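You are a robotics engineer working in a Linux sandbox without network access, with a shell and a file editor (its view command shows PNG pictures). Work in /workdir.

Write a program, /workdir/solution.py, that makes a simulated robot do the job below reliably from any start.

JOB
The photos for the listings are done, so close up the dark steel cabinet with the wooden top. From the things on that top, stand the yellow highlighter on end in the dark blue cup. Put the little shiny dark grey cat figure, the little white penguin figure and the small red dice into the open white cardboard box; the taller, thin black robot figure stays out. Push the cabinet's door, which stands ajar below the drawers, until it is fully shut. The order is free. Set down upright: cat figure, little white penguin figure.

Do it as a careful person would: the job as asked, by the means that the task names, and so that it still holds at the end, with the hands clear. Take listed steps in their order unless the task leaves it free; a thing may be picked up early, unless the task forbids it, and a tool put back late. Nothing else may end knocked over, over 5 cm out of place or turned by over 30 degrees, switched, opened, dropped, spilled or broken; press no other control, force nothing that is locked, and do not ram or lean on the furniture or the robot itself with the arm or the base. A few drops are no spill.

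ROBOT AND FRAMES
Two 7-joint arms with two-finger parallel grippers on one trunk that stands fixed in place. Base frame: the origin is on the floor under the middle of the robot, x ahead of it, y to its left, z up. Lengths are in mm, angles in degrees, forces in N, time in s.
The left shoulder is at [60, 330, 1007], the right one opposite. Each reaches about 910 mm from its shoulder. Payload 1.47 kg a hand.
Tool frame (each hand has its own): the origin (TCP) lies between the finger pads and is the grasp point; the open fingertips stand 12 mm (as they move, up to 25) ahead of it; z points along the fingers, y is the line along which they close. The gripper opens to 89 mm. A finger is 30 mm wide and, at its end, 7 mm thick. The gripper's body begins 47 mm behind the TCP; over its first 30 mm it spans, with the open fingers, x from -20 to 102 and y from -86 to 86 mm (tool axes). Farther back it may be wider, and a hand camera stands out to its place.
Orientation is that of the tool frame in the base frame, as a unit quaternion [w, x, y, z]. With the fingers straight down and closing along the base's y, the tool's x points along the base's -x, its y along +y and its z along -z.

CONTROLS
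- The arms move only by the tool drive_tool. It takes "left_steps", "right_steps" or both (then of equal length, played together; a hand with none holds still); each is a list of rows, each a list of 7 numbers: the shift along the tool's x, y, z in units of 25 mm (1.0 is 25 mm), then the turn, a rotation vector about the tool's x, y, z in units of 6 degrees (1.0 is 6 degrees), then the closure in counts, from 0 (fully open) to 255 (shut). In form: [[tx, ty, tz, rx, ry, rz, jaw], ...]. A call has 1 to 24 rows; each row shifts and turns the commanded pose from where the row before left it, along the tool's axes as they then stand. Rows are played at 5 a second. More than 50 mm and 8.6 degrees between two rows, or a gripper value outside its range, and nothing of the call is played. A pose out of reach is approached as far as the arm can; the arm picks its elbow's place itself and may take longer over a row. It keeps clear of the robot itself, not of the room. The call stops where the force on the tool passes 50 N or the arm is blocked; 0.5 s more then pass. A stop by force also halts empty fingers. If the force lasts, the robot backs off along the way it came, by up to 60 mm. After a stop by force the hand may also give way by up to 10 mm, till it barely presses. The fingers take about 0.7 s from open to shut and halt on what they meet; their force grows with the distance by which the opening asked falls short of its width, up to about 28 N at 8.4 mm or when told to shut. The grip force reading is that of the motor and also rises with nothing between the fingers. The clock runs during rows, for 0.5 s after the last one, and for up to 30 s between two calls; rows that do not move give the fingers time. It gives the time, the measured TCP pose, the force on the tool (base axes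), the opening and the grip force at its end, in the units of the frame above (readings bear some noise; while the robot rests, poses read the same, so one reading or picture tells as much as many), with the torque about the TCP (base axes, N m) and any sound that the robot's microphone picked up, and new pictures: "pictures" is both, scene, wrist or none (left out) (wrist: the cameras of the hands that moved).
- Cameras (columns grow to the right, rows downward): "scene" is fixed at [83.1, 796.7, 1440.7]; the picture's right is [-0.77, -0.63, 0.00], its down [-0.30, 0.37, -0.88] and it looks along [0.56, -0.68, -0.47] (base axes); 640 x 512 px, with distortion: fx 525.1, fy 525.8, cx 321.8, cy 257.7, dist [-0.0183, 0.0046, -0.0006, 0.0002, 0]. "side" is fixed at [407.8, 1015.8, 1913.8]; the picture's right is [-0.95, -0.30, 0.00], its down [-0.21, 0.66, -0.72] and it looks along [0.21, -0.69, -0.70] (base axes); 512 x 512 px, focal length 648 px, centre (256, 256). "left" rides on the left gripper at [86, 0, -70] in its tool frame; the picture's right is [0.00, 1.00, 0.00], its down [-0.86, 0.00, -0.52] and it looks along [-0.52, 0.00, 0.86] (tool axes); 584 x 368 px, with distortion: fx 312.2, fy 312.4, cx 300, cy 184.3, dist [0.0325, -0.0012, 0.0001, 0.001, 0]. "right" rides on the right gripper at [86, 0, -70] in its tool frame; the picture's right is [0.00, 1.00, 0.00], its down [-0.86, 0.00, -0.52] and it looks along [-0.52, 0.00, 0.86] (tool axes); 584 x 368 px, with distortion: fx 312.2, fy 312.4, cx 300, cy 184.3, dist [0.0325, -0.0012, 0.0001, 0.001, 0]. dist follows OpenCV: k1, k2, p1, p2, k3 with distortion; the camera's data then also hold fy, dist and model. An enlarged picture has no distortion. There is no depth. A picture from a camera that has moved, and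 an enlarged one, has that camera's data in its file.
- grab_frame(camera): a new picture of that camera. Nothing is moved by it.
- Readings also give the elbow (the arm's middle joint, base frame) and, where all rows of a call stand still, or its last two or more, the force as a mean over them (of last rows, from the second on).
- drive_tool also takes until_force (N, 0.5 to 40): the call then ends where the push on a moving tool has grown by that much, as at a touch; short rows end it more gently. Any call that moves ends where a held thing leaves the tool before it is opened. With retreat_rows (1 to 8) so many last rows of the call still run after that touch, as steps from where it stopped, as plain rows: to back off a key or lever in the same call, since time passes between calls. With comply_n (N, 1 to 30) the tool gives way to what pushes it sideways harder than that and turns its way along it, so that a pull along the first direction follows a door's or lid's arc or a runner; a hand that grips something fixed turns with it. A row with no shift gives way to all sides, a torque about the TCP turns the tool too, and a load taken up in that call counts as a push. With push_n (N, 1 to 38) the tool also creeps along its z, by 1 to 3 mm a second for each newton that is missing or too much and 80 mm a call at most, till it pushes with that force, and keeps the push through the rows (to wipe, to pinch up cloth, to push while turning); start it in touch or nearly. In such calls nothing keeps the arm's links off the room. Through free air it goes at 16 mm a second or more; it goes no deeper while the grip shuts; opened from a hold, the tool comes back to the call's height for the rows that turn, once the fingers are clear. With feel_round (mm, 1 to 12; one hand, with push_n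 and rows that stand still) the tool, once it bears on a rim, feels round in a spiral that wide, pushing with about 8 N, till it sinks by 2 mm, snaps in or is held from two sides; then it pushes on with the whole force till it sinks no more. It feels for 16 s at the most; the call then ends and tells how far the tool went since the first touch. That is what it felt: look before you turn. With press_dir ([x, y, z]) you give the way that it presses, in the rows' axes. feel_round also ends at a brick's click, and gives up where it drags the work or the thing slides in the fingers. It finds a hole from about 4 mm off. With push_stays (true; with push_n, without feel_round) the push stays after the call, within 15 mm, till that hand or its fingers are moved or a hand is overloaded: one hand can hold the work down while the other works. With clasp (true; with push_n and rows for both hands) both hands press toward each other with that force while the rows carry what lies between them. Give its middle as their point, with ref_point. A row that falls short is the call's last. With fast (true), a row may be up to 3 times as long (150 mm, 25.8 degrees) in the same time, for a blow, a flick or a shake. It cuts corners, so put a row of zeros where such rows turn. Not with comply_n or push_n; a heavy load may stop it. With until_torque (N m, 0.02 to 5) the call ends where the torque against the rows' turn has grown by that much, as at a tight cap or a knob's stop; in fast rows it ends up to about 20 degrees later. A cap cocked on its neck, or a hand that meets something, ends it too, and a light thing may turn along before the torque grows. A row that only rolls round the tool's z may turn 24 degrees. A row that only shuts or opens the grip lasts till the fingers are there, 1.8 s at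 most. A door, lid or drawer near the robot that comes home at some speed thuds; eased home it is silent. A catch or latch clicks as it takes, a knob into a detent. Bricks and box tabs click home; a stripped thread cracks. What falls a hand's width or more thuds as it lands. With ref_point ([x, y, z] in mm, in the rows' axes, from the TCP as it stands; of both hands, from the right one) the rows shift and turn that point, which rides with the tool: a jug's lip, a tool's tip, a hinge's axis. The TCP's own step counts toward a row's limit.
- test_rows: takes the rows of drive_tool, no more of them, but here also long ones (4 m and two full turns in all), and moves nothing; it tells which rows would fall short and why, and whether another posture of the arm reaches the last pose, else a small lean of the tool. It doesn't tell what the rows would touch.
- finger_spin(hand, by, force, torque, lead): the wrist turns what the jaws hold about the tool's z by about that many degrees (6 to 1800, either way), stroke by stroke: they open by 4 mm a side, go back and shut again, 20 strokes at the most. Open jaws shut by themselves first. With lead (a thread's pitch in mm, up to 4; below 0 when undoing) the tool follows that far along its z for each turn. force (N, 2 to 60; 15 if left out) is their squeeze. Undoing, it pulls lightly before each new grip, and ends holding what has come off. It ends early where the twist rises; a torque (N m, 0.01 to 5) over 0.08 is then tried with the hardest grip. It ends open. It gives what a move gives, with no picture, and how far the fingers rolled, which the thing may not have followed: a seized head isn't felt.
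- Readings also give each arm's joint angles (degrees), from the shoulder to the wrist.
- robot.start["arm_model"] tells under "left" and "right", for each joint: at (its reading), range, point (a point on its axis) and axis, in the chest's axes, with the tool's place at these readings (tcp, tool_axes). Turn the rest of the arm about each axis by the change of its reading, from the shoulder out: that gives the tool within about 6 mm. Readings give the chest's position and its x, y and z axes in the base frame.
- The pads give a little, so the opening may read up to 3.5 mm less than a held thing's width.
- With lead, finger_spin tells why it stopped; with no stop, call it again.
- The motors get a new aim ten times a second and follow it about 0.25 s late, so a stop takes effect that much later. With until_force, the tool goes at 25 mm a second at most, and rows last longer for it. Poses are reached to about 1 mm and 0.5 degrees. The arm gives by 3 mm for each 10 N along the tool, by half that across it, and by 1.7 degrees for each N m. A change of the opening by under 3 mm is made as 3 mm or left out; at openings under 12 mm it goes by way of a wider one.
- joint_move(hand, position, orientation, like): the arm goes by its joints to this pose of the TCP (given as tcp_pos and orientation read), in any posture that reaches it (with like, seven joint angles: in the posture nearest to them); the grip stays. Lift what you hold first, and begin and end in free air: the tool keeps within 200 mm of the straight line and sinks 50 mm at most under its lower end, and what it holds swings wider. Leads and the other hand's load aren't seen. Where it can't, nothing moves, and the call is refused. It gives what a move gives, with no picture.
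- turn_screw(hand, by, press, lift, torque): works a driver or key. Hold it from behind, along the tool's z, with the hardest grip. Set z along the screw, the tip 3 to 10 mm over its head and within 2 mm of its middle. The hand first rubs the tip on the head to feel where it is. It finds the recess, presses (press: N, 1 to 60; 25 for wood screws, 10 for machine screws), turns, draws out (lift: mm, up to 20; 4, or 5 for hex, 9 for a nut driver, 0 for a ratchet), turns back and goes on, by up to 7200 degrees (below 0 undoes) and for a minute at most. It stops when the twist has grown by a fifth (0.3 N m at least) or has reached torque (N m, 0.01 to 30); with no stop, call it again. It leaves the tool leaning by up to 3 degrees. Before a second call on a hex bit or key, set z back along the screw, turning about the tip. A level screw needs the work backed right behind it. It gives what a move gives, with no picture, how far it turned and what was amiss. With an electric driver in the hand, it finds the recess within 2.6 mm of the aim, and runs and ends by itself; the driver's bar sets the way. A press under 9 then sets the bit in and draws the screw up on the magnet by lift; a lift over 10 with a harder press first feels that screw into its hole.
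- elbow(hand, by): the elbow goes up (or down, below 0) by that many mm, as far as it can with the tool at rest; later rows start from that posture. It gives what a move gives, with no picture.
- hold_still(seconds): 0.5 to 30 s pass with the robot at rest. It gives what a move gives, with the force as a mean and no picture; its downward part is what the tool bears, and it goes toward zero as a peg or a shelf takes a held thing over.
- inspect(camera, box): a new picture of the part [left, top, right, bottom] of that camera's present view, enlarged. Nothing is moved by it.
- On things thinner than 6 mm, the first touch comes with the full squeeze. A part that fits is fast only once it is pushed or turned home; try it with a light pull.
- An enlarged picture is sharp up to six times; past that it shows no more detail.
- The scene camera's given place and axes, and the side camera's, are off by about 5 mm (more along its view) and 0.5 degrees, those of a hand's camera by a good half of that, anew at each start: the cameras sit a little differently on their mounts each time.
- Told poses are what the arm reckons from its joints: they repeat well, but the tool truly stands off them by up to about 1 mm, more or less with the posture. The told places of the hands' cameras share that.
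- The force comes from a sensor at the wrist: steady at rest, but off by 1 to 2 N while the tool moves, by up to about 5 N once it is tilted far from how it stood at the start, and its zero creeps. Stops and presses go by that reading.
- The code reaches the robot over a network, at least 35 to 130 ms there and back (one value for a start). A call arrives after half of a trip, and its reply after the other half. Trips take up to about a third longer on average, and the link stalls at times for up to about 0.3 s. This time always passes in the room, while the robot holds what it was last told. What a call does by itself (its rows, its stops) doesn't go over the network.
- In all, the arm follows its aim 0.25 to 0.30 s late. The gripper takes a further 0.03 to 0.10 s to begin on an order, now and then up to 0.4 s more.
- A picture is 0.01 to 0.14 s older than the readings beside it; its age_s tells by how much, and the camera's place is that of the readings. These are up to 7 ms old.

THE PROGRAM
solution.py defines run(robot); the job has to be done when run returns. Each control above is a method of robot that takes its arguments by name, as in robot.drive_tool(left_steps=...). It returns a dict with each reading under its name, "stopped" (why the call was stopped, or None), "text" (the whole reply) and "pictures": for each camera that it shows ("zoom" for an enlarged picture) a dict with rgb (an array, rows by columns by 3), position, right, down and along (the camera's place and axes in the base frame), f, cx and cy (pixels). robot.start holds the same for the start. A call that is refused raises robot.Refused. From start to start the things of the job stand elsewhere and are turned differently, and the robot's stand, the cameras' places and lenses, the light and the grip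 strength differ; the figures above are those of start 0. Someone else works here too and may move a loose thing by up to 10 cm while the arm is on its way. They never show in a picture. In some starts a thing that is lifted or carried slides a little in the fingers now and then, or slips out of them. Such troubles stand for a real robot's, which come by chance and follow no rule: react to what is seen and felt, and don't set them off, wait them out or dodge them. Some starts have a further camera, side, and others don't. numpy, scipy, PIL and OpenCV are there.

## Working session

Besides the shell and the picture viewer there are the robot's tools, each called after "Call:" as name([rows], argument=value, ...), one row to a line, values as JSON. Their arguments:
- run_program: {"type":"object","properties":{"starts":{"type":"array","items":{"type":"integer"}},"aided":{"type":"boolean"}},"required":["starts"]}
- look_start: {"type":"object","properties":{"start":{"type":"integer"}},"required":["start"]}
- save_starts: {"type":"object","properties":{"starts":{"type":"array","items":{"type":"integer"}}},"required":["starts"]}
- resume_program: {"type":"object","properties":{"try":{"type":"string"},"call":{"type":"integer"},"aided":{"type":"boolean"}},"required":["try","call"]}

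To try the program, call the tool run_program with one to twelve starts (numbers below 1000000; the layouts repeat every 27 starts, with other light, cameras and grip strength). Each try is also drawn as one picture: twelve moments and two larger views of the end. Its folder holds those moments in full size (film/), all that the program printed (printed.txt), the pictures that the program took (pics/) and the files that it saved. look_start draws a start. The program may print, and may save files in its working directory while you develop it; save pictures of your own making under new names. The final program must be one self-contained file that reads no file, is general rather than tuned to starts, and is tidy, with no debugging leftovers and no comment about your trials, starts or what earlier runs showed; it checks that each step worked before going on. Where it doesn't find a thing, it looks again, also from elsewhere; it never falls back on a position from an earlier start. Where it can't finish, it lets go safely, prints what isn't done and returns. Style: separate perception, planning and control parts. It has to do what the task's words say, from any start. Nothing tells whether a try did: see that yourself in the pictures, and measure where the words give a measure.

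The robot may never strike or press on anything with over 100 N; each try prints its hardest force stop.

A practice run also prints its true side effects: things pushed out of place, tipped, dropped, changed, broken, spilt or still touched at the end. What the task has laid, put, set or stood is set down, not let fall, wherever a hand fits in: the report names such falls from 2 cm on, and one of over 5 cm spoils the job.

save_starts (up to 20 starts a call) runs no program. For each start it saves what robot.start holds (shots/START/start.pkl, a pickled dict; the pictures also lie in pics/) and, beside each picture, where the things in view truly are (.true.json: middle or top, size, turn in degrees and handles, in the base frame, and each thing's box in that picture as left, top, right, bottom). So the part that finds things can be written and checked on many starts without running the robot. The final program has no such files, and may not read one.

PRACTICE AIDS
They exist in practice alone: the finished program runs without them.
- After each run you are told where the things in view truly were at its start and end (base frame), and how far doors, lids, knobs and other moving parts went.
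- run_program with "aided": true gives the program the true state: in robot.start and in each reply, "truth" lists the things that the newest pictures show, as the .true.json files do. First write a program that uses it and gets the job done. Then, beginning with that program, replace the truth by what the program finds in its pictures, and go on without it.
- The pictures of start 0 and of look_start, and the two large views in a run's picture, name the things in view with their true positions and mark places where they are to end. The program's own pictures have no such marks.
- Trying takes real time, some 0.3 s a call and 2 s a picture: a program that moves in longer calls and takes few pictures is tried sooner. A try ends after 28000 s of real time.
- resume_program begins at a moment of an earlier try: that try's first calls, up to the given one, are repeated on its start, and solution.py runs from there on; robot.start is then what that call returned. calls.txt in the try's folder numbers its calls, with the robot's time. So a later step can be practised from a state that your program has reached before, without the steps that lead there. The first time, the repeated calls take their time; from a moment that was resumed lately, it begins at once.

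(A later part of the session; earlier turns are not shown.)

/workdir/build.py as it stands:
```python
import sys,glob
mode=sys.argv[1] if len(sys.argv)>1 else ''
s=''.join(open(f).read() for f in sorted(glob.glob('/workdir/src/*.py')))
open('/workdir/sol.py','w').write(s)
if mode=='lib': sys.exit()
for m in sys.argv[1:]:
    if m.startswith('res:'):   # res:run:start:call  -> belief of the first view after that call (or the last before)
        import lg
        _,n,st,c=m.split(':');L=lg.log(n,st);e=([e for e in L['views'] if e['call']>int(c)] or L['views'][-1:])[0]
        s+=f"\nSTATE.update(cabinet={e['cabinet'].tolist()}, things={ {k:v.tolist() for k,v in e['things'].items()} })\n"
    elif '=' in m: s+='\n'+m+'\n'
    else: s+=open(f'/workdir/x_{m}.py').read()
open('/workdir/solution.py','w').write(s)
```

Call:
run_program(starts=[81,82,102,105], aided=true)

```text
start 81: the program ran to its end; ended at 484 s after 344 calls; force stops 0; side effects: mini penguin tipped; mini penguin was dropped, not set down; little penguin figure was let fall 12 cm into its place; picture: runs/021_start81/film.png
truly, at the start (base frame, mm): highlighter middle [578.0, 32.0, 937.0], turned 84.0 degrees; little cat figure middle [640.0, -75.0, 955.0], turned -118.0 degrees; open white box top [917.0, 339.0, 933.0], turned -143.0 degrees; little penguin figure middle [746.0, -67.0, 950.0], turned 51.0 degrees; dice middle [694.0, 354.0, 939.0], turned 93.0 degrees; second cabinet door middle [434.0, -121.0, 382.0], turned to 25.0 degrees (shut 0.0, open 110.0); light tent button middle [497.0, -185.0, 1130.0], slid to -0.0 (shut 0.0, open 2.0)
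truly, at the end (base frame, mm): highlighter middle [673.0, 460.0, 983.0], turned 97.0 degrees; little cat figure middle [867.0, 332.0, 958.0], turned -3.0 degrees; open white box top [917.0, 339.0, 933.0], turned -143.0 degrees; little penguin figure middle [974.0, 92.0, 938.0], turned 34.0 degrees; dice middle [906.0, 319.0, 942.0], turned -1.0 degrees; second cabinet door middle [569.0, -147.0, 382.0], turned to -0.0 degrees (shut 0.0, open 110.0)
truly, parts that move: second cabinet door turns from 0 (shut) to 110 (open) degrees: 25 at the start, -0 to 25 on the way, -0 at the end; light tent button slides from 0 (shut) to 2 (open) mm: -0 at the start, -0 to -0 on the way, -0 at the end; turntable plate turns from 0 (shut) to 360 (open) degrees: -0 at the start, -0 to -0 on the way, -0 at the end; third cabinet shallow drawer slides from 0 (shut) to 320 (open) mm: 0 at the start, 0 to 0 on the way, 0 at the end; second cabinet shallow drawer slides from 0 (shut) to 320 (open) mm: 0 at the start, 0 to 0 on the way, 0 at the end; second cabinet tool drawer slides from 0 (shut) to 320 (open) mm: 0 at the start, 0 to 0 on the way, 0 at the end; second cabinet lowest drawer slides from 0 (shut) to 320 (open) mm: 0 at the start, 0 to 0 on the way, 0 at the end; third cabinet tool drawer slides from 0 (shut) to 320 (open) mm: 0 at the start, 0 to 0 on the way, 0 at the end
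Looking again, since the highlighter is not in the hand
Looking again, since the penguin figure is not in the hand
No hand can bring the penguin figure into the box from where it is
No hand can bring the penguin figure into the box from where it is
No hand can bring the penguin figure into the box from where it is
Not done: the penguin figure is not in the box as asked

start 82: the program ran to its end; ended at 561 s after 395 calls; force stops 0; side effects: none; picture: runs/021_start82/film.png
truly, at the start (base frame, mm): highlighter middle [686.0, -37.0, 937.0], turned -141.0 degrees; pen cup top [595.0, 149.0, 934.0], turned -107.0 degrees; little cat figure middle [598.0, 12.0, 955.0], turned -135.0 degrees; open white box top [944.0, 197.0, 933.0], turned -180.0 degrees; little penguin figure middle [727.0, -168.0, 950.0], turned -8.0 degrees; dice middle [717.0, 155.0, 939.0], turned -79.0 degrees; second cabinet door middle [434.0, -221.0, 382.0], turned to 25.0 degrees (shut 0.0, open 110.0); light tent button middle [497.0, -285.0, 1130.0], slid to -0.0 (shut 0.0, open 2.0); brush cup middle [595.0, 149.0, 985.0], turned -107.0 degrees
truly, at the end (base frame, mm): highlighter middle [591.0, 135.0, 983.0], turned -92.0 degrees; little cat figure middle [943.0, 207.0, 958.0], turned 111.0 degrees; open white box top [944.0, 197.0, 933.0], turned -180.0 degrees; little penguin figure middle [909.0, 222.0, 953.0], turned 30.0 degrees; dice middle [920.0, 175.0, 942.0], turned -17.0 degrees; second cabinet door middle [569.0, -247.0, 382.0], turned to -0.0 degrees (shut 0.0, open 110.0); light tent button middle [497.0, -285.0, 1130.0], slid to -0.0 (shut 0.0, open 2.0)
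truly, parts that move: second cabinet door turns from 0 (shut) to 110 (open) degrees: 25 at the start, -0 to 25 on the way, -0 at the end; light tent button slides from 0 (shut) to 2 (open) mm: -0 at the start, -0 to -0 on the way, -0 at the end; turntable button slides from 0 (shut) to 2 (open) mm: -0 at the start, -0 to -0 on the way, -0 at the end; turntable plate turns from 0 (shut) to 360 (open) degrees: -0 at the start, -0 to -0 on the way, -0 at the end; third cabinet shallow drawer slides from 0 (shut) to 320 (open) mm: 0 at the start, 0 to 0 on the way, 0 at the end; second cabinet shallow drawer slides from 0 (shut) to 320 (open) mm: 0 at the start, 0 to 0 on the way, 0 at the end; second cabinet tool drawer slides from 0 (shut) to 320 (open) mm: 0 at the start, 0 to 0 on the way, 0 at the end; second cabinet lowest drawer slides from 0 (shut) to 320 (open) mm: 0 at the start, 0 to 0 on the way, 0 at the end
Looking again, since the highlighter is not in the hand
Looking again, since the dice is not where it was
Looking again, since the cat figure is not in the hand
All done.

start 102: the program ran to its end; ended at 475 s after 309 calls; force stops 0; side effects: none; picture: runs/021_start102/film.png
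truly, at the start (base frame, mm): highlighter middle [605.0, -81.0, 937.0], turned 95.0 degrees; pen cup top [651.0, 163.0, 934.0], turned -88.0 degrees; little cat figure middle [569.0, -279.0, 955.0], turned 48.0 degrees; open white box top [906.0, 88.0, 933.0], turned -170.0 degrees; little penguin figure middle [648.0, -179.0, 950.0], turned 91.0 degrees; dice middle [833.0, -98.0, 939.0], turned -72.0 degrees; second cabinet door middle [434.0, -321.0, 382.0], turned to 25.0 degrees (shut 0.0, open 110.0); light tent button middle [497.0, -385.0, 1130.0], slid to -0.0 (shut 0.0, open 2.0)
truly, at the end (base frame, mm): highlighter middle [658.0, 172.0, 983.0], turned 55.0 degrees; little cat figure middle [900.0, 93.0, 958.0], turned 71.0 degrees; open white box top [906.0, 88.0, 933.0], turned -169.0 degrees; little penguin figure middle [877.0, 58.0, 953.0], turned 91.0 degrees; dice middle [864.0, 96.0, 942.0], turned -82.0 degrees; second cabinet door middle [569.0, -346.0, 382.0], turned to -0.0 degrees (shut 0.0, open 110.0); light tent button middle [497.0, -385.0, 1130.0], slid to -0.0 (shut 0.0, open 2.0)
truly, parts that move: second cabinet door turns from 0 (shut) to 110 (open) degrees: 25 at the start, -0 to 25 on the way, -0 at the end; light tent button slides from 0 (shut) to 2 (open) mm: -0 at the start, -0 to -0 on the way, -0 at the end; turntable button slides from 0 (shut) to 2 (open) mm: -0 at the start, -0 to -0 on the way, -0 at the end; third cabinet shallow drawer slides from 0 (shut) to 320 (open) mm: 0 at the start, 0 to 0 on the way, 0 at the end; second cabinet shallow drawer slides from 0 (shut) to 320 (open) mm: 0 at the start, 0 to 0 on the way, 0 at the end; third cabinet tool drawer slides from 0 (shut) to 320 (open) mm: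 0 at the start, 0 to 0 on the way, 0 at the end; second cabinet tool drawer slides from 0 (shut) to 320 (open) mm: 0 at the start, 0 to 0 on the way, 0 at the end; third cabinet lowest drawer slides from 0 (shut) to 320 (open) mm: 0 at the start, 0 to 0 on the way, 0 at the end
Looking again, since the penguin figure is not in the hand
All done.

start 105: the program ran to its end; ended at 527 s after 349 calls; force stops 0; side effects: none; picture: runs/021_start105/film.png
truly, at the start (base frame, mm): highlighter middle [844.0, 65.0, 937.0], turned -91.0 degrees; pen cup top [747.0, 31.0, 934.0], turned 36.0 degrees; little cat figure middle [626.0, -106.0, 955.0], turned 11.0 degrees; open white box top [868.0, 244.0, 933.0], turned 123.0 degrees; little penguin figure middle [588.0, -141.0, 950.0], turned 86.0 degrees; dice middle [665.0, 189.0, 939.0], turned -156.0 degrees; second cabinet door middle [434.0, -171.0, 382.0], turned to 25.0 degrees (shut 0.0, open 110.0); light tent button middle [497.0, -235.0, 1130.0], slid to -0.0 (shut 0.0, open 2.0)
truly, at the end (base frame, mm): highlighter middle [750.0, 50.0, 983.0], turned -72.0 degrees; pen cup top [747.0, 31.0, 934.0], turned 36.0 degrees; little cat figure middle [887.0, 215.0, 958.0], turned 10.0 degrees; open white box top [870.0, 241.0, 933.0], turned 123.0 degrees; little penguin figure middle [844.0, 264.0, 953.0], turned -152.0 degrees; dice middle [888.0, 254.0, 942.0], turned -72.0 degrees; second cabinet door middle [569.0, -197.0, 382.0], turned to -0.0 degrees (shut 0.0, open 110.0)
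truly, parts that move: second cabinet door turns from 0 (shut) to 110 (open) degrees: 25 at the start, -0 to 25 on the way, -0 at the end; light tent button slides from 0 (shut) to 2 (open) mm: -0 at the start, -0 to -0 on the way, -0 at the end; turntable plate turns from 0 (shut) to 360 (open) degrees: -0 at the start, -0 to -0 on the way, -0 at the end; third cabinet shallow drawer slides from 0 (shut) to 320 (open) mm: 0 at the start, 0 to 0 on the way, 0 at the end; second cabinet shallow drawer slides from 0 (shut) to 320 (open) mm: 0 at the start, 0 to 0 on the way, 0 at the end; second cabinet tool drawer slides from 0 (shut) to 320 (open) mm: 0 at the start, 0 to 0 on the way, 0 at the end; second cabinet lowest drawer slides from 0 (shut) to 320 (open) mm: 0 at the start, 0 to 0 on the way, 0 at the end; third cabinet tool drawer slides from 0 (shut) to 320 (open) mm: 0 at the start, 0 to 0 on the way, 0 at the end
Looking again, since the penguin figure is not in the hand
All done.
```

```bash
cd /workdir && cat runs/021_start81/notes.txt; grep -E "X |STOP|HEARD|TILT|MISS|LET" runs/021_start{82,102,105}/notes.txt; cat lg.py
```

```text
0 #0 find_furniture [564.5 170.3] 0.0 door 24.5
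18 #0 survey  cat[-2,3] pen[1,-2] dic[1,-1] hig/L[2,0] rob[848,498] cup[-1,-2] box[0,-1]
42 LET GO of highlighter [ 675.    96.7 1031.5]
44 #16 pick X the highlighter is not in the hand
53 #35 survey  cat[-2,4] pen[2,-2] dic[1,-1] hig/L[-2,0] rob[847,498] cup[-1,-2] box[0,-1]
75 #44 pick high l cost 3.6 w22.3 h20 rest False
101    touch False dz0.2 w22.3
106 #60 set_down  hig/L[0,-8] tilt 109
112 #73 look_into_cup  cup[-1,-1] hig[-1,-14]
134 #79 pick dice l cost 3.1 w19.2 h32 rest False
152    touch False dz-0.1 w18.8
156 #96 set_down  dic[1,-1] tilt 0
167 #108 look_into_box  box[0,0] dic[-4,-1] missing []
178 #119 examine  pen[0,-1]
194 #130 pick peng l cost 2.4 w15.1 h52 rest False
197 LET GO of penguin figure [ 877.3  220.5 1087.1]
199 HEARD thud
201 #144 set_down X the penguin figure is not in the hand
208 #148 survey  cat[-2,2] pen/L[0,-2] dic[-4,-1] hig[-1,-14] rob[850,499] cup[-1,-1] box[0,0]
222 #156 examine  pen/L[-1,0]
234 #166 examine  cat[0,1]
252 #176 pick cat  l cost 1.7 w14.8 h59 rest False
273    touch False dz1.6 w14.8
276 #191 set_down  cat[-1,-1] tilt 0
291 #205 look_into_box  box[0,-1] dic[-4,-1] cat[-1,-1] missing []
328 #219 survey  cat[-1,-1] pen/L[0,0] dic[-4,-1] hig[-1,-14] rob[848,499] cup[-1,-1] box[0,-1]
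346 #252 examine  pen/L[-1,0]
382 #262 survey  cat[-1,-1] pen/L[0,0] dic[-4,-1] hig[-1,-14] rob[848,499] cup[-1,-1] box[0,-1]
400 #295 examine  pen/L[-1,0]
409 #305 look_at_door 24.5
466 #312 push_door True
476 #328 look_at_door None
runs/021_start82/notes.txt:45 LET GO of highlighter [ 634.   -40.8 1054.6]
runs/021_start82/notes.txt:55 #34 set_down X the highlighter is not in the hand
runs/021_start82/notes.txt:133 #86 pick X the dice is not where it was
runs/021_start82/notes.txt:291 LET GO of cat figure [ 747.6   55.3 1076.6]
runs/021_start82/notes.txt:296 #218 set_down X the cat figure is not in the hand
runs/021_start102/notes.txt:226 LET GO of penguin figure [ 649.8 -165.3 1055. ]
runs/021_start102/notes.txt:229 #139 pick X the penguin figure is not in the hand
runs/021_start105/notes.txt:221 LET GO of penguin figure [ 660.4  -56.  1106.9]
runs/021_start105/notes.txt:222 HEARD thud
runs/021_start105/notes.txt:227 #151 set_down X the penguin figure is not in the hand
import pickle,glob,numpy as np,dev
from sol import *
np.set_printoptions(precision=1,suppress=True,linewidth=170)
TN = {'little cat figure': CAT, 'little penguin figure': PENGUIN, 'dice': DICE, 'highlighter': PEN, 'pen cup': CUP, 'brush cup': CUP, 'open white box': BOX, 'open box': BOX}
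def log(n,s=''): return pickle.load(open(glob.glob(f'/workdir/runs/{int(n):03d}_start{s}'+('*' if s=='' else ''))[0]+'/log.pkl','rb'))
def tool(r,h):
    T=shift(*r[h+'_tcp_pos']);T[:3,:3]=Rotation.from_quat(np.roll(r[h+'_orientation'],-1)).as_matrix();return T
def tr(r): return {TN[t['name']]:t for t in r.get('truth') or () if t['name'] in TN}
def cen(t): return np.array(t.get('centre',t.get('top')),float)
def mk(e):
    v=View(e['picture']);v.position=e['position'].copy();v.hide(e['body']);return v
def wd(e):
    w=World(e['cabinet'],{});w.things=dict(e['things']);return w
def post(r,h): return READING_ZERO+READING_SIGN[h]*np.array(r[h+'_joint angles'])
def trace(L,a,b,name,h='left'):
    for i in range(a,b):
        e=L['log'][i];r=e['reply'];T=tool(r,h);t=tr(r).get(name)
        print(i+1,e['control'][:5],len(e['args'].get(h+'_steps',[])),f"t{r['clock']:.1f} z{T[2,3]-TOP:.0f} w{r[h+'_gripper_width']} g{r[h+'_grip_force']}",np.array(r[h+'_wrist_force']),
              t and f"{apply(np.linalg.inv(T),cen(t))} z{cen(t)[2]-TOP:.0f} tilt{t.get('tilt')} yaw{t['yaw']:.0f}",(r.get('stopped') or '')[:50])
def crop(v,c,rad,size=250,img=None):
    u=v.project(np.array([c],float))[0];w=v.focus[0]*rad/norm(c-v.position)
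    M=np.array([[size/2/w,0,size/2-u[0]*size/2/w],[0,size/2/w,size/2-u[1]*size/2/w]])
    return cv2.warpAffine(np.clip(v.rgb if img is None else img,0,255).astype(np.uint8),M,(size,size),flags=cv2.INTER_CUBIC)
def grey(ev): return np.dstack([(ev+1)*127]*3)
def ortho(v,c,zaxis,xaxis,S=7,W=44,H=50):
    a,b=np.meshgrid((np.arange(W*S)-W*S/2)/S,(H*S/2-np.arange(H*S))/S)
    P=c+a[...,None]*xaxis+b[...,None]*zaxis
    px=v.project(P.reshape(-1,3)).reshape(H*S,W*S,2).astype(np.float32)
    im=cv2.remap(v.rgb,px,None,cv2.INTER_CUBIC);im=(255*(np.clip(im,0,255)/np.percentile(im,99.5)).clip(0,1)**0.7).astype(np.uint8)
    for k in range(-30,31,5):
        cv2.line(im,(0,int(H*S/2-k*S)),(12 if k%10==0 else 6,int(H*S/2-k*S)),(255,0,0));cv2.line(im,(int(W*S/2+k*S),0),(int(W*S/2+k*S),12 if k%10==0 else 6),(255,0,0))
    return im
```

```bash
cd /workdir && python3 build.py dev
```

```text
(no output)
```

Call:
run_program(starts=[108,110,111,114,116,117,119,123,124,127], aided=true)

```text
start 108: the program ran to its end; ended at 358 s after 238 calls; force stops 0; side effects: none; picture: runs/022_start108/film.png
truly, at the start (base frame, mm): highlighter middle [578.0, 32.0, 937.0], turned 84.0 degrees; pen cup top [673.0, 447.0, 934.0], turned 20.0 degrees; little cat figure middle [640.0, -75.0, 955.0], turned -118.0 degrees; little penguin figure middle [746.0, -67.0, 950.0], turned 51.0 degrees; dice middle [694.0, 354.0, 939.0], turned 93.0 degrees; second cabinet door middle [434.0, -121.0, 382.0], turned to 25.0 degrees (shut 0.0, open 110.0); light tent button middle [497.0, -185.0, 1130.0], slid to -0.0 (shut 0.0, open 2.0); turntable button middle [560.0, -365.0, 988.0], slid to -0.0 (shut 0.0, open 2.0); turntable plate middle [655.0, -365.0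, 1020.0], turned to -0.0 degrees (shut 0.0, open 360.0); photo turntable middle [655.0, -365.0, 975.0], turned -90.0 degrees
truly, at the end (base frame, mm): highlighter middle [682.0, 440.0, 983.0], turned -18.0 degrees; pen cup top [673.0, 447.0, 934.0], turned 20.0 degrees; little cat figure middle [870.0, 329.0, 958.0], turned -17.0 degrees; little penguin figure middle [925.0, 351.0, 953.0], turned 83.0 degrees; dice middle [907.0, 318.0, 942.0], turned 1.0 degrees; second cabinet door middle [569.0, -147.0, 382.0], turned to -0.0 degrees (shut 0.0, open 110.0)
truly, parts that move: second cabinet door turns from 0 (shut) to 110 (open) degrees: 25 at the start, -0 to 25 on the way, -0 at the end; light tent button slides from 0 (shut) to 2 (open) mm: -0 at the start, -0 to -0 on the way, -0 at the end; turntable button slides from 0 (shut) to 2 (open) mm: -0 at the start, -0 to -0 on the way, -0 at the end; turntable plate turns from 0 (shut) to 360 (open) degrees: -0 at the start, -0 to -0 on the way, -0 at the end; third cabinet shallow drawer slides from 0 (shut) to 320 (open) mm: 0 at the start, 0 to 0 on the way, 0 at the end; second cabinet shallow drawer slides from 0 (shut) to 320 (open) mm: 0 at the start, 0 to 0 on the way, 0 at the end; second cabinet tool drawer slides from 0 (shut) to 320 (open) mm: 0 at the start, 0 to 0 on the way, 0 at the end; second cabinet lowest drawer slides from 0 (shut) to 320 (open) mm: 0 at the start, 0 to 0 on the way, 0 at the end
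All done.

start 110: the program ran to its end; ended at 641 s after 430 calls; force stops 0; side effects: none; picture: runs/022_start110/film.png
truly, at the start (base frame, mm): highlighter middle [345.0, 637.0, 937.0], turned 169.0 degrees; little cat figure middle [546.0, 473.0, 955.0], turned 74.0 degrees; open white box top [399.0, 817.0, 933.0], turned 99.0 degrees; little penguin figure middle [440.0, 646.0, 950.0], turned -79.0 degrees; dice middle [278.0, 590.0, 939.0], turned -70.0 degrees; second cabinet door middle [357.0, 186.0, 382.0], turned to 25.0 degrees (shut 0.0, open 110.0); light tent button middle [447.0, 186.0, 1130.0], slid to -0.0 (shut 0.0, open 2.0); turntable button middle [619.0, 103.0, 988.0], slid to -0.0 (shut 0.0, open 2.0); brush cup middle [159.0, 675.0, 985.0], turned -171.0 degrees; turntable plate middle [686.0, 170.0, 1020.0], turned to -0.0 degrees (shut 0.0, open 360.0); light tent cord middle [587.0, 658.0, 946.0]; photo turntable middle [686.0, 170.0, 975.0], turned -45.0 degrees
truly, at the end (base frame, mm): highlighter middle [163.0, 659.0, 982.0], turned 121.0 degrees; little cat figure middle [384.0, 776.0, 958.0], turned 22.0 degrees; open white box top [399.0, 817.0, 933.0], turned 99.0 degrees; little penguin figure middle [427.0, 769.0, 953.0], turned 56.0 degrees; dice middle [411.0, 828.0, 942.0], turned -95.0 degrees; second cabinet door middle [470.0, 263.0, 382.0], turned to -0.0 degrees (shut 0.0, open 110.0); brush cup middle [159.0, 675.0, 985.0], turned -171.0 degrees; third cabinet shallow drawer middle [119.0, 817.0, 813.0], slid to 0.0 (shut 0.0, open 320.0); little robot figure middle [211.0, 920.0, 968.0], turned -135.0 degrees; open box middle [399.0, 817.0, 960.0], turned 99.0 degrees
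truly, parts that move: second cabinet door turns from 0 (shut) to 110 (open) degrees: 25 at the start, -0 to 25 on the way, -0 at the end; light tent button slides from 0 (shut) to 2 (open) mm: -0 at the start, -0 to -0 on the way, -0 at the end; turntable button slides from 0 (shut) to 2 (open) mm: -0 at the start, -0 to -0 on the way, -0 at the end; turntable plate turns from 0 (shut) to 360 (open) degrees: -0 at the start, -0 to -0 on the way, -0 at the end; third cabinet shallow drawer slides from 0 (shut) to 320 (open) mm: 0 at the start, 0 to 0 on the way, 0 at the end; second cabinet shallow drawer slides from 0 (shut) to 320 (open) mm: 0 at the start, 0 to 0 on the way, 0 at the end; third cabinet tool drawer slides from 0 (shut) to 320 (open) mm: 0 at the start, 0 to 0 on the way, 0 at the end; second cabinet tool drawer slides from 0 (shut) to 320 (open) mm: 0 at the start, 0 to 0 on the way, 0 at the end
Looking again, since the penguin figure is not in the hand
Looking again, since the penguin figure is not in the hand
Looking again, since the left arm left its path: stopped (left hand): the held thing left the tool; the commanded pose is now the measured one
All done.

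start 111: the program ran to its end; ended at 409 s after 280 calls; force stops 0; side effects: none; picture: runs/022_start111/film.png
truly, at the start (base frame, mm): highlighter middle [477.0, 639.0, 937.0], turned 37.0 degrees; pen cup top [294.0, 870.0, 934.0], turned 126.0 degrees; little cat figure middle [619.0, 612.0, 955.0], turned 48.0 degrees; open white box top [390.0, 760.0, 933.0], turned 52.0 degrees; little penguin figure middle [558.0, 550.0, 950.0], turned -87.0 degrees; dice middle [348.0, 584.0, 939.0], turned 32.0 degrees; second cabinet door middle [393.0, 292.0, 382.0], turned to 25.0 degrees (shut 0.0, open 110.0); light tent button middle [483.0, 292.0, 1130.0], slid to -0.0 (shut 0.0, open 2.0)
truly, at the end (base frame, mm): highlighter middle [283.0, 860.0, 982.0], turned 58.0 degrees; pen cup top [294.0, 870.0, 934.0], turned 125.0 degrees; little cat figure middle [365.0, 717.0, 958.0], turned 73.0 degrees; open white box top [390.0, 760.0, 933.0], turned 53.0 degrees; little penguin figure middle [398.0, 791.0, 953.0], turned 2.0 degrees; dice middle [406.0, 748.0, 942.0], turned -128.0 degrees; second cabinet door middle [506.0, 369.0, 382.0], turned to -0.0 degrees (shut 0.0, open 110.0); open box middle [390.0, 760.0, 960.0], turned 53.0 degrees; brush cup middle [294.0, 870.0, 985.0], turned 125.0 degrees; light tent button middle [483.0, 292.0, 1130.0], slid to -0.0 (shut 0.0, open 2.0)
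truly, parts that move: second cabinet door turns from 0 (shut) to 110 (open) degrees: 25 at the start, 0 to 25 on the way, -0 at the end; light tent button slides from 0 (shut) to 2 (open) mm: -0 at the start, -0 to -0 on the way, -0 at the end; turntable button slides from 0 (shut) to 2 (open) mm: -0 at the start, -0 to -0 on the way, -0 at the end; third cabinet shallow drawer slides from 0 (shut) to 320 (open) mm: 0 at the start, 0 to 0 on the way, 0 at the end; second cabinet shallow drawer slides from 0 (shut) to 320 (open) mm: 0 at the start, 0 to 0 on the way, 0 at the end; second cabinet tool drawer slides from 0 (shut) to 320 (open) mm: 0 at the start, 0 to 0 on the way, 0 at the end; turntable plate turns from 0 (shut) to 360 (open) degrees: -0 at the start, -0 to -0 on the way, -0 at the end; second cabinet lowest drawer slides from 0 (shut) to 320 (open) mm: 0 at the start, 0 to 0 on the way, 0 at the end
Looking again, since the dice is not in the hand
All done.

start 114: the program ran to its end; ended at 428 s after 268 calls; force stops 0; side effects: none; picture: runs/022_start114/film.png
truly, at the start (base frame, mm): highlighter middle [583.0, -244.0, 937.0], turned -86.0 degrees; pen cup top [850.0, -77.0, 934.0], turned -158.0 degrees; little cat figure middle [753.0, -365.0, 955.0], turned 47.0 degrees; open white box top [804.0, 89.0, 933.0], turned 86.0 degrees; little penguin figure middle [647.0, -284.0, 950.0], turned -132.0 degrees; dice middle [712.0, -92.0, 939.0], turned -55.0 degrees; second cabinet door middle [434.0, -421.0, 382.0], turned to 25.0 degrees (shut 0.0, open 110.0); light tent button middle [497.0, -485.0, 1130.0], slid to -0.0 (shut 0.0, open 2.0)
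truly, at the end (base frame, mm): highlighter middle [843.0, -72.0, 980.0], turned 17.0 degrees; pen cup top [850.0, -77.0, 934.0], turned -158.0 degrees; little cat figure middle [786.0, 50.0, 958.0], turned 94.0 degrees; open white box top [804.0, 89.0, 933.0], turned 86.0 degrees; little penguin figure middle [824.0, 61.0, 953.0], turned -86.0 degrees; dice middle [809.0, 98.0, 942.0], turned -1.0 degrees; second cabinet door middle [569.0, -447.0, 382.0], turned to -0.0 degrees (shut 0.0, open 110.0)
truly, parts that move: second cabinet door turns from 0 (shut) to 110 (open) degrees: 25 at the start, -0 to 25 on the way, -0 at the end; light tent button slides from 0 (shut) to 2 (open) mm: -0 at the start, -0 to -0 on the way, -0 at the end; turntable button slides from 0 (shut) to 2 (open) mm: -0 at the start, -0 to -0 on the way, -0 at the end; third cabinet shallow drawer slides from 0 (shut) to 320 (open) mm: 0 at the start, 0 to 0 on the way, 0 at the end; turntable plate turns from 0 (shut) to 360 (open) degrees: -0 at the start, -0 to -0 on the way, -0 at the end; second cabinet shallow drawer slides from 0 (shut) to 320 (open) mm: 0 at the start, 0 to 0 on the way, 0 at the end; second cabinet tool drawer slides from 0 (shut) to 320 (open) mm: 0 at the start, 0 to 0 on the way, 0 at the end; second cabinet lowest drawer slides from 0 (shut) to 320 (open) mm: 0 at the start, 0 to 0 on the way, 0 at the end
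All done.

start 116: the program ran to its end; ended at 448 s after 298 calls; force stops 0; side effects: none; picture: runs/022_start116/film.png
truly, at the start (base frame, mm): highlighter middle [552.0, -250.0, 937.0], turned -49.0 degrees; pen cup top [636.0, 187.0, 934.0], turned 128.0 degrees; little cat figure middle [656.0, -150.0, 955.0], turned -174.0 degrees; open white box top [849.0, 5.0, 933.0], turned 146.0 degrees; little penguin figure middle [651.0, -322.0, 950.0], turned 151.0 degrees; dice middle [535.0, 81.0, 939.0], turned 103.0 degrees; second cabinet door middle [384.0, -371.0, 382.0], turned to 25.0 degrees (shut 0.0, open 110.0); light tent button middle [447.0, -435.0, 1130.0], slid to -0.0 (shut 0.0, open 2.0); brush cup middle [636.0, 187.0, 985.0], turned 128.0 degrees; open box middle [849.0, 5.0, 960.0], turned 146.0 degrees; little robot figure middle [800.0, 250.0, 968.0], turned 180.0 degrees; third cabinet shallow drawer middle [663.0, 243.0, 813.0], slid to 0.0 (shut 0.0, open 320.0)
truly, at the end (base frame, mm): highlighter middle [649.0, 191.0, 981.0], turned -146.0 degrees; pen cup top [636.0, 187.0, 934.0], turned 128.0 degrees; little cat figure middle [798.0, 11.0, 958.0], turned 168.0 degrees; open white box top [849.0, 5.0, 933.0], turned 146.0 degrees; little penguin figure middle [857.0, -2.0, 953.0], turned -96.0 degrees; dice middle [837.0, 35.0, 942.0], turned 83.0 degrees; second cabinet door middle [519.0, -397.0, 382.0], turned to -0.0 degrees (shut 0.0, open 110.0); light tent button middle [447.0, -435.0, 1130.0], slid to -0.0 (shut 0.0, open 2.0)
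truly, parts that move: second cabinet door turns from 0 (shut) to 110 (open) degrees: 25 at the start, -0 to 25 on the way, -0 at the end; light tent button slides from 0 (shut) to 2 (open) mm: -0 at the start, -0 to -0 on the way, -0 at the end; third cabinet shallow drawer slides from 0 (shut) to 320 (open) mm: 0 at the start, 0 to 0 on the way, 0 at the end; second cabinet shallow drawer slides from 0 (shut) to 320 (open) mm: 0 at the start, 0 to 0 on the way, 0 at the end; second cabinet tool drawer slides from 0 (shut) to 320 (open) mm: 0 at the start, 0 to 0 on the way, 0 at the end; second cabinet lowest drawer slides from 0 (shut) to 320 (open) mm: 0 at the start, 0 to 0 on the way, 0 at the end; third cabinet tool drawer slides from 0 (shut) to 320 (open) mm: 0 at the start, 0 to 0 on the way, 0 at the end; third cabinet lowest drawer slides from 0 (shut) to 320 (open) mm: 0 at the start, 0 to 0 on the way, 0 at the end
Looking again, since the cat figure is not in the hand
All done.

start 117: the program ran to its end; ended at 414 s after 274 calls; force stops 0; side effects: none; picture: runs/022_start117/film.png
truly, at the start (base frame, mm): highlighter middle [467.0, 491.0, 937.0], turned -152.0 degrees; pen cup top [333.0, 798.0, 934.0], turned 125.0 degrees; little cat figure middle [593.0, 507.0, 955.0], turned -6.0 degrees; open white box top [418.0, 644.0, 933.0], turned -160.0 degrees; little penguin figure middle [275.0, 547.0, 950.0], turned 66.0 degrees; dice middle [315.0, 705.0, 939.0], turned -19.0 degrees; second cabinet door middle [392.0, 222.0, 382.0], turned to 25.0 degrees (shut 0.0, open 110.0); light tent button middle [483.0, 221.0, 1130.0], slid to -0.0 (shut 0.0, open 2.0); open box middle [418.0, 644.0, 960.0], turned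 -160.0 degrees; turntable button middle [654.0, 138.0, 988.0], slid to -0.0 (shut 0.0, open 2.0)
truly, at the end (base frame, mm): highlighter middle [344.0, 807.0, 981.0], turned -178.0 degrees; pen cup top [333.0, 798.0, 934.0], turned 125.0 degrees; little cat figure middle [424.0, 624.0, 958.0], turned 169.0 degrees; open white box top [419.0, 644.0, 933.0], turned -160.0 degrees; little penguin figure middle [382.0, 630.0, 953.0], turned 100.0 degrees; dice middle [443.0, 663.0, 942.0], turned -75.0 degrees; second cabinet door middle [506.0, 299.0, 382.0], turned to -0.0 degrees (shut 0.0, open 110.0); open box middle [419.0, 644.0, 960.0], turned -160.0 degrees; brush cup middle [333.0, 798.0, 985.0], turned 125.0 degrees
truly, parts that move: second cabinet door turns from 0 (shut) to 110 (open) degrees: 25 at the start, 0 to 25 on the way, -0 at the end; light tent button slides from 0 (shut) to 2 (open) mm: -0 at the start, -0 to -0 on the way, -0 at the end; turntable button slides from 0 (shut) to 2 (open) mm: -0 at the start, -0 to -0 on the way, -0 at the end; third cabinet shallow drawer slides from 0 (shut) to 320 (open) mm: 0 at the start, 0 to 0 on the way, 0 at the end; second cabinet shallow drawer slides from 0 (shut) to 320 (open) mm: 0 at the start, 0 to 0 on the way, 0 at the end; turntable plate turns from 0 (shut) to 360 (open) degrees: -0 at the start, -0 to -0 on the way, -0 at the end; second cabinet tool drawer slides from 0 (shut) to 320 (open) mm: 0 at the start, 0 to 0 on the way, 0 at the end; second cabinet lowest drawer slides from 0 (shut) to 320 (open) mm: 0 at the start, 0 to 0 on the way, 0 at the end
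All done.

start 119: the program ran to its end; ended at 436 s after 261 calls; force stops 0; side effects: none; picture: runs/022_start119/film.png
truly, at the start (base frame, mm): highlighter middle [627.0, -97.0, 937.0], turned 11.0 degrees; pen cup top [621.0, 100.0, 934.0], turned 74.0 degrees; little cat figure middle [629.0, -292.0, 955.0], turned 180.0 degrees; little penguin figure middle [723.0, -178.0, 950.0], turned -141.0 degrees; dice middle [827.0, -118.0, 939.0], turned -5.0 degrees; second cabinet door middle [434.0, -321.0, 382.0], turned to 25.0 degrees (shut 0.0, open 110.0); light tent button middle [497.0, -385.0, 1130.0], slid to -0.0 (shut 0.0, open 2.0); brush cup middle [621.0, 100.0, 985.0], turned 74.0 degrees
truly, at the end (base frame, mm): highlighter middle [631.0, 105.0, 981.0], turned -162.0 degrees; pen cup top [621.0, 100.0, 934.0], turned 74.0 degrees; little cat figure middle [847.0, 143.0, 958.0], turned -88.0 degrees; little penguin figure middle [829.0, 106.0, 953.0], turned -148.0 degrees; dice middle [787.0, 105.0, 942.0], turned 22.0 degrees; second cabinet door middle [569.0, -347.0, 382.0], turned to -0.0 degrees (shut 0.0, open 110.0); light tent button middle [497.0, -385.0, 1130.0], slid to -0.0 (shut 0.0, open 2.0)
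truly, parts that move: second cabinet door turns from 0 (shut) to 110 (open) degrees: 25 at the start, -0 to 25 on the way, -0 at the end; light tent button slides from 0 (shut) to 2 (open) mm: -0 at the start, -0 to -0 on the way, -0 at the end; turntable button slides from 0 (shut) to 2 (open) mm: -0 at the start, -0 to -0 on the way, -0 at the end; turntable plate turns from 0 (shut) to 360 (open) degrees: -0 at the start, -0 to -0 on the way, -0 at the end; third cabinet shallow drawer slides from 0 (shut) to 320 (open) mm: 0 at the start, 0 to 0 on the way, 0 at the end; second cabinet shallow drawer slides from 0 (shut) to 320 (open) mm: 0 at the start, 0 to 0 on the way, 0 at the end; second cabinet tool drawer slides from 0 (shut) to 320 (open) mm: 0 at the start, 0 to 0 on the way, 0 at the end; second cabinet lowest drawer slides from 0 (shut) to 320 (open) mm: 0 at the start, 0 to 0 on the way, 0 at the end
All done.

start 123: the program ran to its end; ended at 663 s after 437 calls; force stops 0; side effects: none; picture: runs/022_start123/film.png
truly, at the start (base frame, mm): highlighter middle [727.0, -379.0, 937.0], turned 157.0 degrees; pen cup top [636.0, 170.0, 934.0], turned -169.0 degrees; little cat figure middle [767.0, -168.0, 955.0], turned 114.0 degrees; open white box top [786.0, -6.0, 933.0], turned 96.0 degrees; little penguin figure middle [774.0, -270.0, 950.0], turned -70.0 degrees; dice middle [820.0, -207.0, 939.0], turned 2.0 degrees; second cabinet door middle [434.0, -421.0, 382.0], turned to 25.0 degrees (shut 0.0, open 110.0); brush cup middle [636.0, 170.0, 985.0], turned -169.0 degrees
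truly, at the end (base frame, mm): highlighter middle [625.0, 182.0, 982.0], turned -8.0 degrees; little cat figure middle [772.0, 28.0, 958.0], turned 160.0 degrees; open white box top [786.0, -5.0, 933.0], turned 96.0 degrees; little penguin figure middle [778.0, -47.0, 953.0], turned -68.0 degrees; dice middle [791.0, -9.0, 942.0], turned 8.0 degrees; second cabinet door middle [569.0, -447.0, 382.0], turned to -0.0 degrees (shut 0.0, open 110.0)
truly, parts that move: second cabinet door turns from 0 (shut) to 110 (open) degrees: 25 at the start, -0 to 25 on the way, -0 at the end; turntable button slides from 0 (shut) to 2 (open) mm: -0 at the start, -0 to -0 on the way, -0 at the end; third cabinet shallow drawer slides from 0 (shut) to 320 (open) mm: 0 at the start, 0 to 0 on the way, 0 at the end; turntable plate turns from 0 (shut) to 360 (open) degrees: -0 at the start, -0 to -0 on the way, -0 at the end; second cabinet shallow drawer slides from 0 (shut) to 320 (open) mm: 0 at the start, 0 to 0 on the way, 0 at the end; second cabinet tool drawer slides from 0 (shut) to 320 (open) mm: 0 at the start, 0 to 0 on the way, 0 at the end; second cabinet lowest drawer slides from 0 (shut) to 320 (open) mm: 0 at the start, 0 to 0 on the way, 0 at the end; third cabinet tool drawer slides from 0 (shut) to 320 (open) mm: 0 at the start, 0 to 0 on the way, 0 at the end
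Looking again, since the highlighter is not in the hand
Looking again, since the highlighter is not in the hand
Looking again, since the highlighter is not in the hand
All done.

start 124: the program ran to its end; ended at 416 s after 269 calls; force stops 0; side effects: none; picture: runs/022_start124/film.png
truly, at the start (base frame, mm): highlighter middle [305.0, 577.0, 937.0], turned -156.0 degrees; little cat figure middle [378.0, 545.0, 955.0], turned -2.0 degrees; open white box top [428.0, 835.0, 933.0], turned -43.0 degrees; little penguin figure middle [419.0, 577.0, 950.0], turned 28.0 degrees; dice middle [362.0, 769.0, 939.0], turned -159.0 degrees; second cabinet door middle [393.0, 222.0, 382.0], turned to 25.0 degrees (shut 0.0, open 110.0); brush cup middle [208.0, 666.0, 985.0], turned 18.0 degrees; turntable button middle [654.0, 138.0, 988.0], slid to -0.0 (shut 0.0, open 2.0)
truly, at the end (base frame, mm): highlighter middle [218.0, 658.0, 981.0], turned 169.0 degrees; little cat figure middle [455.0, 789.0, 958.0], turned -34.0 degrees; open white box top [428.0, 835.0, 933.0], turned -43.0 degrees; little penguin figure middle [410.0, 827.0, 953.0], turned 37.0 degrees; dice middle [453.0, 836.0, 942.0], turned -171.0 degrees; second cabinet door middle [506.0, 299.0, 382.0], turned to -0.0 degrees (shut 0.0, open 110.0); brush cup middle [208.0, 666.0, 985.0], turned 18.0 degrees
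truly, parts that move: second cabinet door turns from 0 (shut) to 110 (open) degrees: 25 at the start, 0 to 25 on the way, -0 at the end; turntable button slides from 0 (shut) to 2 (open) mm: -0 at the start, -0 to -0 on the way, -0 at the end; third cabinet shallow drawer slides from 0 (shut) to 320 (open) mm: 0 at the start, 0 to 0 on the way, 0 at the end; second cabinet shallow drawer slides from 0 (shut) to 320 (open) mm: 0 at the start, 0 to 0 on the way, 0 at the end; third cabinet tool drawer slides from 0 (shut) to 320 (open) mm: 0 at the start, 0 to 0 on the way, 0 at the end; second cabinet tool drawer slides from 0 (shut) to 320 (open) mm: 0 at the start, 0 to 0 on the way, 0 at the end; third cabinet lowest drawer slides from 0 (shut) to 320 (open) mm: 0 at the start, 0 to 0 on the way, 0 at the end; turntable plate turns from 0 (shut) to 360 (open) degrees: -0 at the start, -0 to -0 on the way, -0 at the end
All done.

start 127: the program ran to its end; ended at 355 s after 236 calls; force stops 0; side effects: none; picture: runs/022_start127/film.png
truly, at the start (base frame, mm): highlighter middle [656.0, -44.0, 937.0], turned -57.0 degrees; pen cup top [746.0, 78.0, 934.0], turned 143.0 degrees; little cat figure middle [637.0, -190.0, 955.0], turned 102.0 degrees; open white box top [928.0, 239.0, 933.0], turned 159.0 degrees; little penguin figure middle [718.0, -100.0, 950.0], turned 67.0 degrees; dice middle [647.0, 260.0, 939.0], turned -170.0 degrees; second cabinet door middle [434.0, -221.0, 382.0], turned to 25.0 degrees (shut 0.0, open 110.0); light tent button middle [497.0, -285.0, 1130.0], slid to -0.0 (shut 0.0, open 2.0); turntable button middle [560.0, -465.0, 988.0], slid to -0.0 (shut 0.0, open 2.0)
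truly, at the end (base frame, mm): highlighter middle [749.0, 92.0, 981.0], turned -82.0 degrees; pen cup top [746.0, 78.0, 934.0], turned 143.0 degrees; little cat figure middle [931.0, 229.0, 958.0], turned 168.0 degrees; open white box top [928.0, 239.0, 933.0], turned 159.0 degrees; little penguin figure middle [885.0, 235.0, 953.0], turned 107.0 degrees; dice middle [910.0, 267.0, 942.0], turned -89.0 degrees; second cabinet door middle [569.0, -246.0, 382.0], turned to -0.0 degrees (shut 0.0, open 110.0); light tent button middle [497.0, -285.0, 1130.0], slid to -0.0 (shut 0.0, open 2.0)
truly, parts that move: second cabinet door turns from 0 (shut) to 110 (open) degrees: 25 at the start, -0 to 25 on the way, -0 at the end; light tent button slides from 0 (shut) to 2 (open) mm: -0 at the start, -0 to -0 on the way, -0 at the end; turntable button slides from 0 (shut) to 2 (open) mm: -0 at the start, -0 to -0 on the way, -0 at the end; turntable plate turns from 0 (shut) to 360 (open) degrees: -0 at the start, -0 to -0 on the way, -0 at the end; third cabinet shallow drawer slides from 0 (shut) to 320 (open) mm: 0 at the start, 0 to 0 on the way, 0 at the end; second cabinet shallow drawer slides from 0 (shut) to 320 (open) mm: 0 at the start, 0 to 0 on the way, 0 at the end; second cabinet tool drawer slides from 0 (shut) to 320 (open) mm: 0 at the start, 0 to 0 on the way, 0 at the end; second cabinet lowest drawer slides from 0 (shut) to 320 (open) mm: 0 at the start, 0 to 0 on the way, 0 at the end
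Looking again, since the dice is not where it was
All done.
```

```bash
cd /workdir && grep -E "X |STOP|HEARD|TILT|MISS" runs/022_start*/notes.txt | cut -c10-200; echo; cat runs/022_start110/notes.txt | cut -c1-150; echo; cat runs/022_start123/notes.txt | cut -c1-150
```

```text
start110/notes.txt:187 STOP 131 stopped (left hand): the held thing left the tool; the commanded pose 
start110/notes.txt:187 #130 set_down X the left arm left its path: stopped (left hand): the held thing left the tool; the commanded pose is now the m
start110/notes.txt:312 STOP 219 stopped (left hand): the held thing left the tool; the commanded pose 
start110/notes.txt:312 #215 set_down X the left arm left its path: stopped (left hand): the held thing left the tool; the commanded pose is now the m
start110/notes.txt:313 STOP 220 stopped (left hand): the held thing left the tool; the commanded pose 
start110/notes.txt:313 #219 survey X the left arm left its path: stopped (left hand): the held thing left the tool; the commanded pose is now the m
start111/notes.txt:101 STOP 73 stopped in row 10 (left hand): the held thing left the tool; the comma
start111/notes.txt:101 #59 pick X the dice is not in the hand
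start116/notes.txt:266 STOP 184 stopped in row 5 (left hand): the held thing left the tool; the comman
start116/notes.txt:266 #166 pick X the cat figure is not in the hand
start123/notes.txt:57 STOP 43 stopped in row 7 (right hand): the held thing left the tool; the comma
start123/notes.txt:57 #18 pick X the highlighter is not in the hand
start123/notes.txt:120 STOP 88 stopped (right hand): the held thing left the tool; the commanded pose
start123/notes.txt:120 #87 set_down X the right arm left its path: stopped (right hand): the held thing left the tool; the commanded pose is now the
start123/notes.txt:170 STOP 125 stopped (left hand): the held thing left the tool; the commanded pose 
start123/notes.txt:170 #122 set_down X the left arm left its path: stopped (left hand): the held thing left the tool; the commanded pose is now the m
start127/notes.txt:94 #54 pick X the dice is not where it was

0 #0 find_furniture [237.1 481.3] 45.0 door 24.5
27 #0 survey  cat[3,-4] pen[3,0] dic[1,0] hig/L[2,2] rob[212,918] cup[1,0] box[2,0]
57 #21 pick high l cost 3.2 w16.0 h88 rest False
86    touch False dz-2.3 w16.0
91 #42 set_down  hig[-11,10] tilt 92
95 #59 look_into_cup  cup[1,0] hig[-3,16]
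113 #63 pick dice l cost 0.0 w19.1 h27 rest False
130    touch False dz2.0 w18.7
134 #77 set_down  dic[0,0] tilt 0
148 #88 look_into_box  box[1,0] dic[1,0] missing []
166 #100 examine  pen[1,0]
185 #115 pick peng l cost 0.0 w14.0 h31 rest False
187 STOP 131 stopped (left hand): the held thing left the tool; the commanded pose 
187 #130 set_down X the left arm left its path: stopped (left hand): the held thing left the tool; the commanded pose is now the m
199 #131 survey  cat[2,-3] pen/L[1,-1] dic[1,0] hig[-3,16] rob[212,917] cup[1,0] box[1,0]
217 #142 examine  pen/L[0,-1]
237 #154 pick peng l cost 10.3 w15.2 h43 rest True
260    touch True dz3.1 w15.2
264 #169 set_down  pen[-4,4] tilt 0
280 #183 examine  pen[0,-1]
305 #196 pick peng l cost 0.0 w24.6 h31 rest False
312 STOP 219 stopped (left hand): the held thing left the tool; the commanded pose 
312 #215 set_down X the left arm left its path: stopped (left hand): the held thing left the tool; the commanded pose is now the m
313 STOP 220 stopped (left hand): the held thing left the tool; the commanded pose 
313 #219 survey X the left arm left its path: stopped (left hand): the held thing left the tool; the commanded pose is now the m
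344 #232 look_into_box  box[1,0] dic[1,1] pen/L[1,0] missing []
344 #220 survey  cat[3,-4] pen/L[1,0] dic[1,1] hig[-3,16] rob[212,917] cup[1,0] box[1,0]
364 #243 pick peng l cost 11.5 w24.2 h23 rest True
376    touch False dz1.4 w24.2
380 #258 set_down  pen/L[-1,2] tilt 93
398 #264 examine  pen/L[0,-1]
414 #279 pick peng l cost 5.0 w16.0 h48 rest False
434    touch True dz3.1 w16.0
438 #292 set_down  pen[-1,1] tilt 0
460 #305 look_into_box  box[1,0] dic[1,0] pen[1,-2] missing []
475 #322 examine  cat[2,-1]
494 #334 pick cat  l cost 0.0 w15.2 h53 rest False
511    touch False dz1.4 w15.2
515 #349 set_down  cat[1,-3] tilt 0
529 #361 look_into_box  box[1,0] dic[1,1] pen[2,-2] cat[0,-2] missing []
551 #373 look_at_door 25.0
615 #390 push_door True
631 #409 look_at_door None

0 #0 find_furniture [ 560.6 -134.3] -0.1 door 25.0
21 #0 survey  cat[2,-1] pen[-1,-2] dic[-1,-2] hig/L[1,2] rob[846,197] cup[-1,-2] box[-1,-1]
57 STOP 43 stopped in row 7 (right hand): the held thing left the tool; the comma
57 #18 pick X the highlighter is not in the hand
83 #43 survey  cat[2,-1] pen[-1,0] dic[-1,-1] hig/L[-1,-2] rob[845,197] cup[-1,-2] box[-1,-1]
119 #63 pick high r cost 5.0 w22.8 h23 rest False
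120 STOP 88 stopped (right hand): the held thing left the tool; the commanded pose
120 #87 set_down X the right arm left its path: stopped (right hand): the held thing left the tool; the commanded pose is now the
144 #88 survey  cat[1,-1] pen[-1,0] dic[-1,-1] hig/L[0,-2] rob[844,197] cup[-1,-2] box[-1,-1]
166 #106 pick high l cost 3.6 w22.8 h20 rest False
170 STOP 125 stopped (left hand): the held thing left the tool; the commanded pose 
170 #122 set_down X the left arm left its path: stopped (left hand): the held thing left the tool; the commanded pose is now the m
197 #136 look_into_box  box[-1,0] hig/L[2,1] missing []
197 #125 survey  cat[2,-2] pen[0,-2] dic[0,-2] hig/L[2,1] rob[846,197] cup[-1,-1] box[-1,0]
220 #147 pick high l cost 8.8 w16.0 h63 rest True
230    touch False dz1.4 w16.0
233 #164 set_down  hig/L[2,0] tilt 14
263 #170 pick high r cost 3.5 w16.0 h88 rest False
294    touch False dz-0.2 w16.0
298 #191 set_down  hig[15,-4] tilt 94
307 #210 look_into_cup  cup[-1,-1] hig[10,-13]
329 #218 pick dice r cost 0.5 w19.2 h32 rest False
350    touch False dz1.4 w19.2
354 #232 set_down  dic[1,-2] tilt 0
366 #242 look_into_box  box[1,0] dic[1,-1] missing []
390 #254 examine  pen[-1,-1]
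422 #272 pick peng r cost 0.6 w16.0 h53 rest False
440    touch False dz1.6 w16.0
444 #295 set_down  pen[-3,1] tilt 0
455 #306 look_into_box  box[1,-1] dic[2,0] pen[0,0] missing []
477 #317 examine  cat[2,-2]
510 #333 pick cat  r cost 0.3 w15.3 h55 rest False
525    touch False dz1.9 w14.8
529 #356 set_down  cat[2,0] tilt 0
542 #367 look_into_box  box[1,0] dic[1,-1] pen[0,0] cat[3,1] missing []
561 #378 look_at_door 25.0
632 #392 push_door True
651 #415 look_at_door None
```

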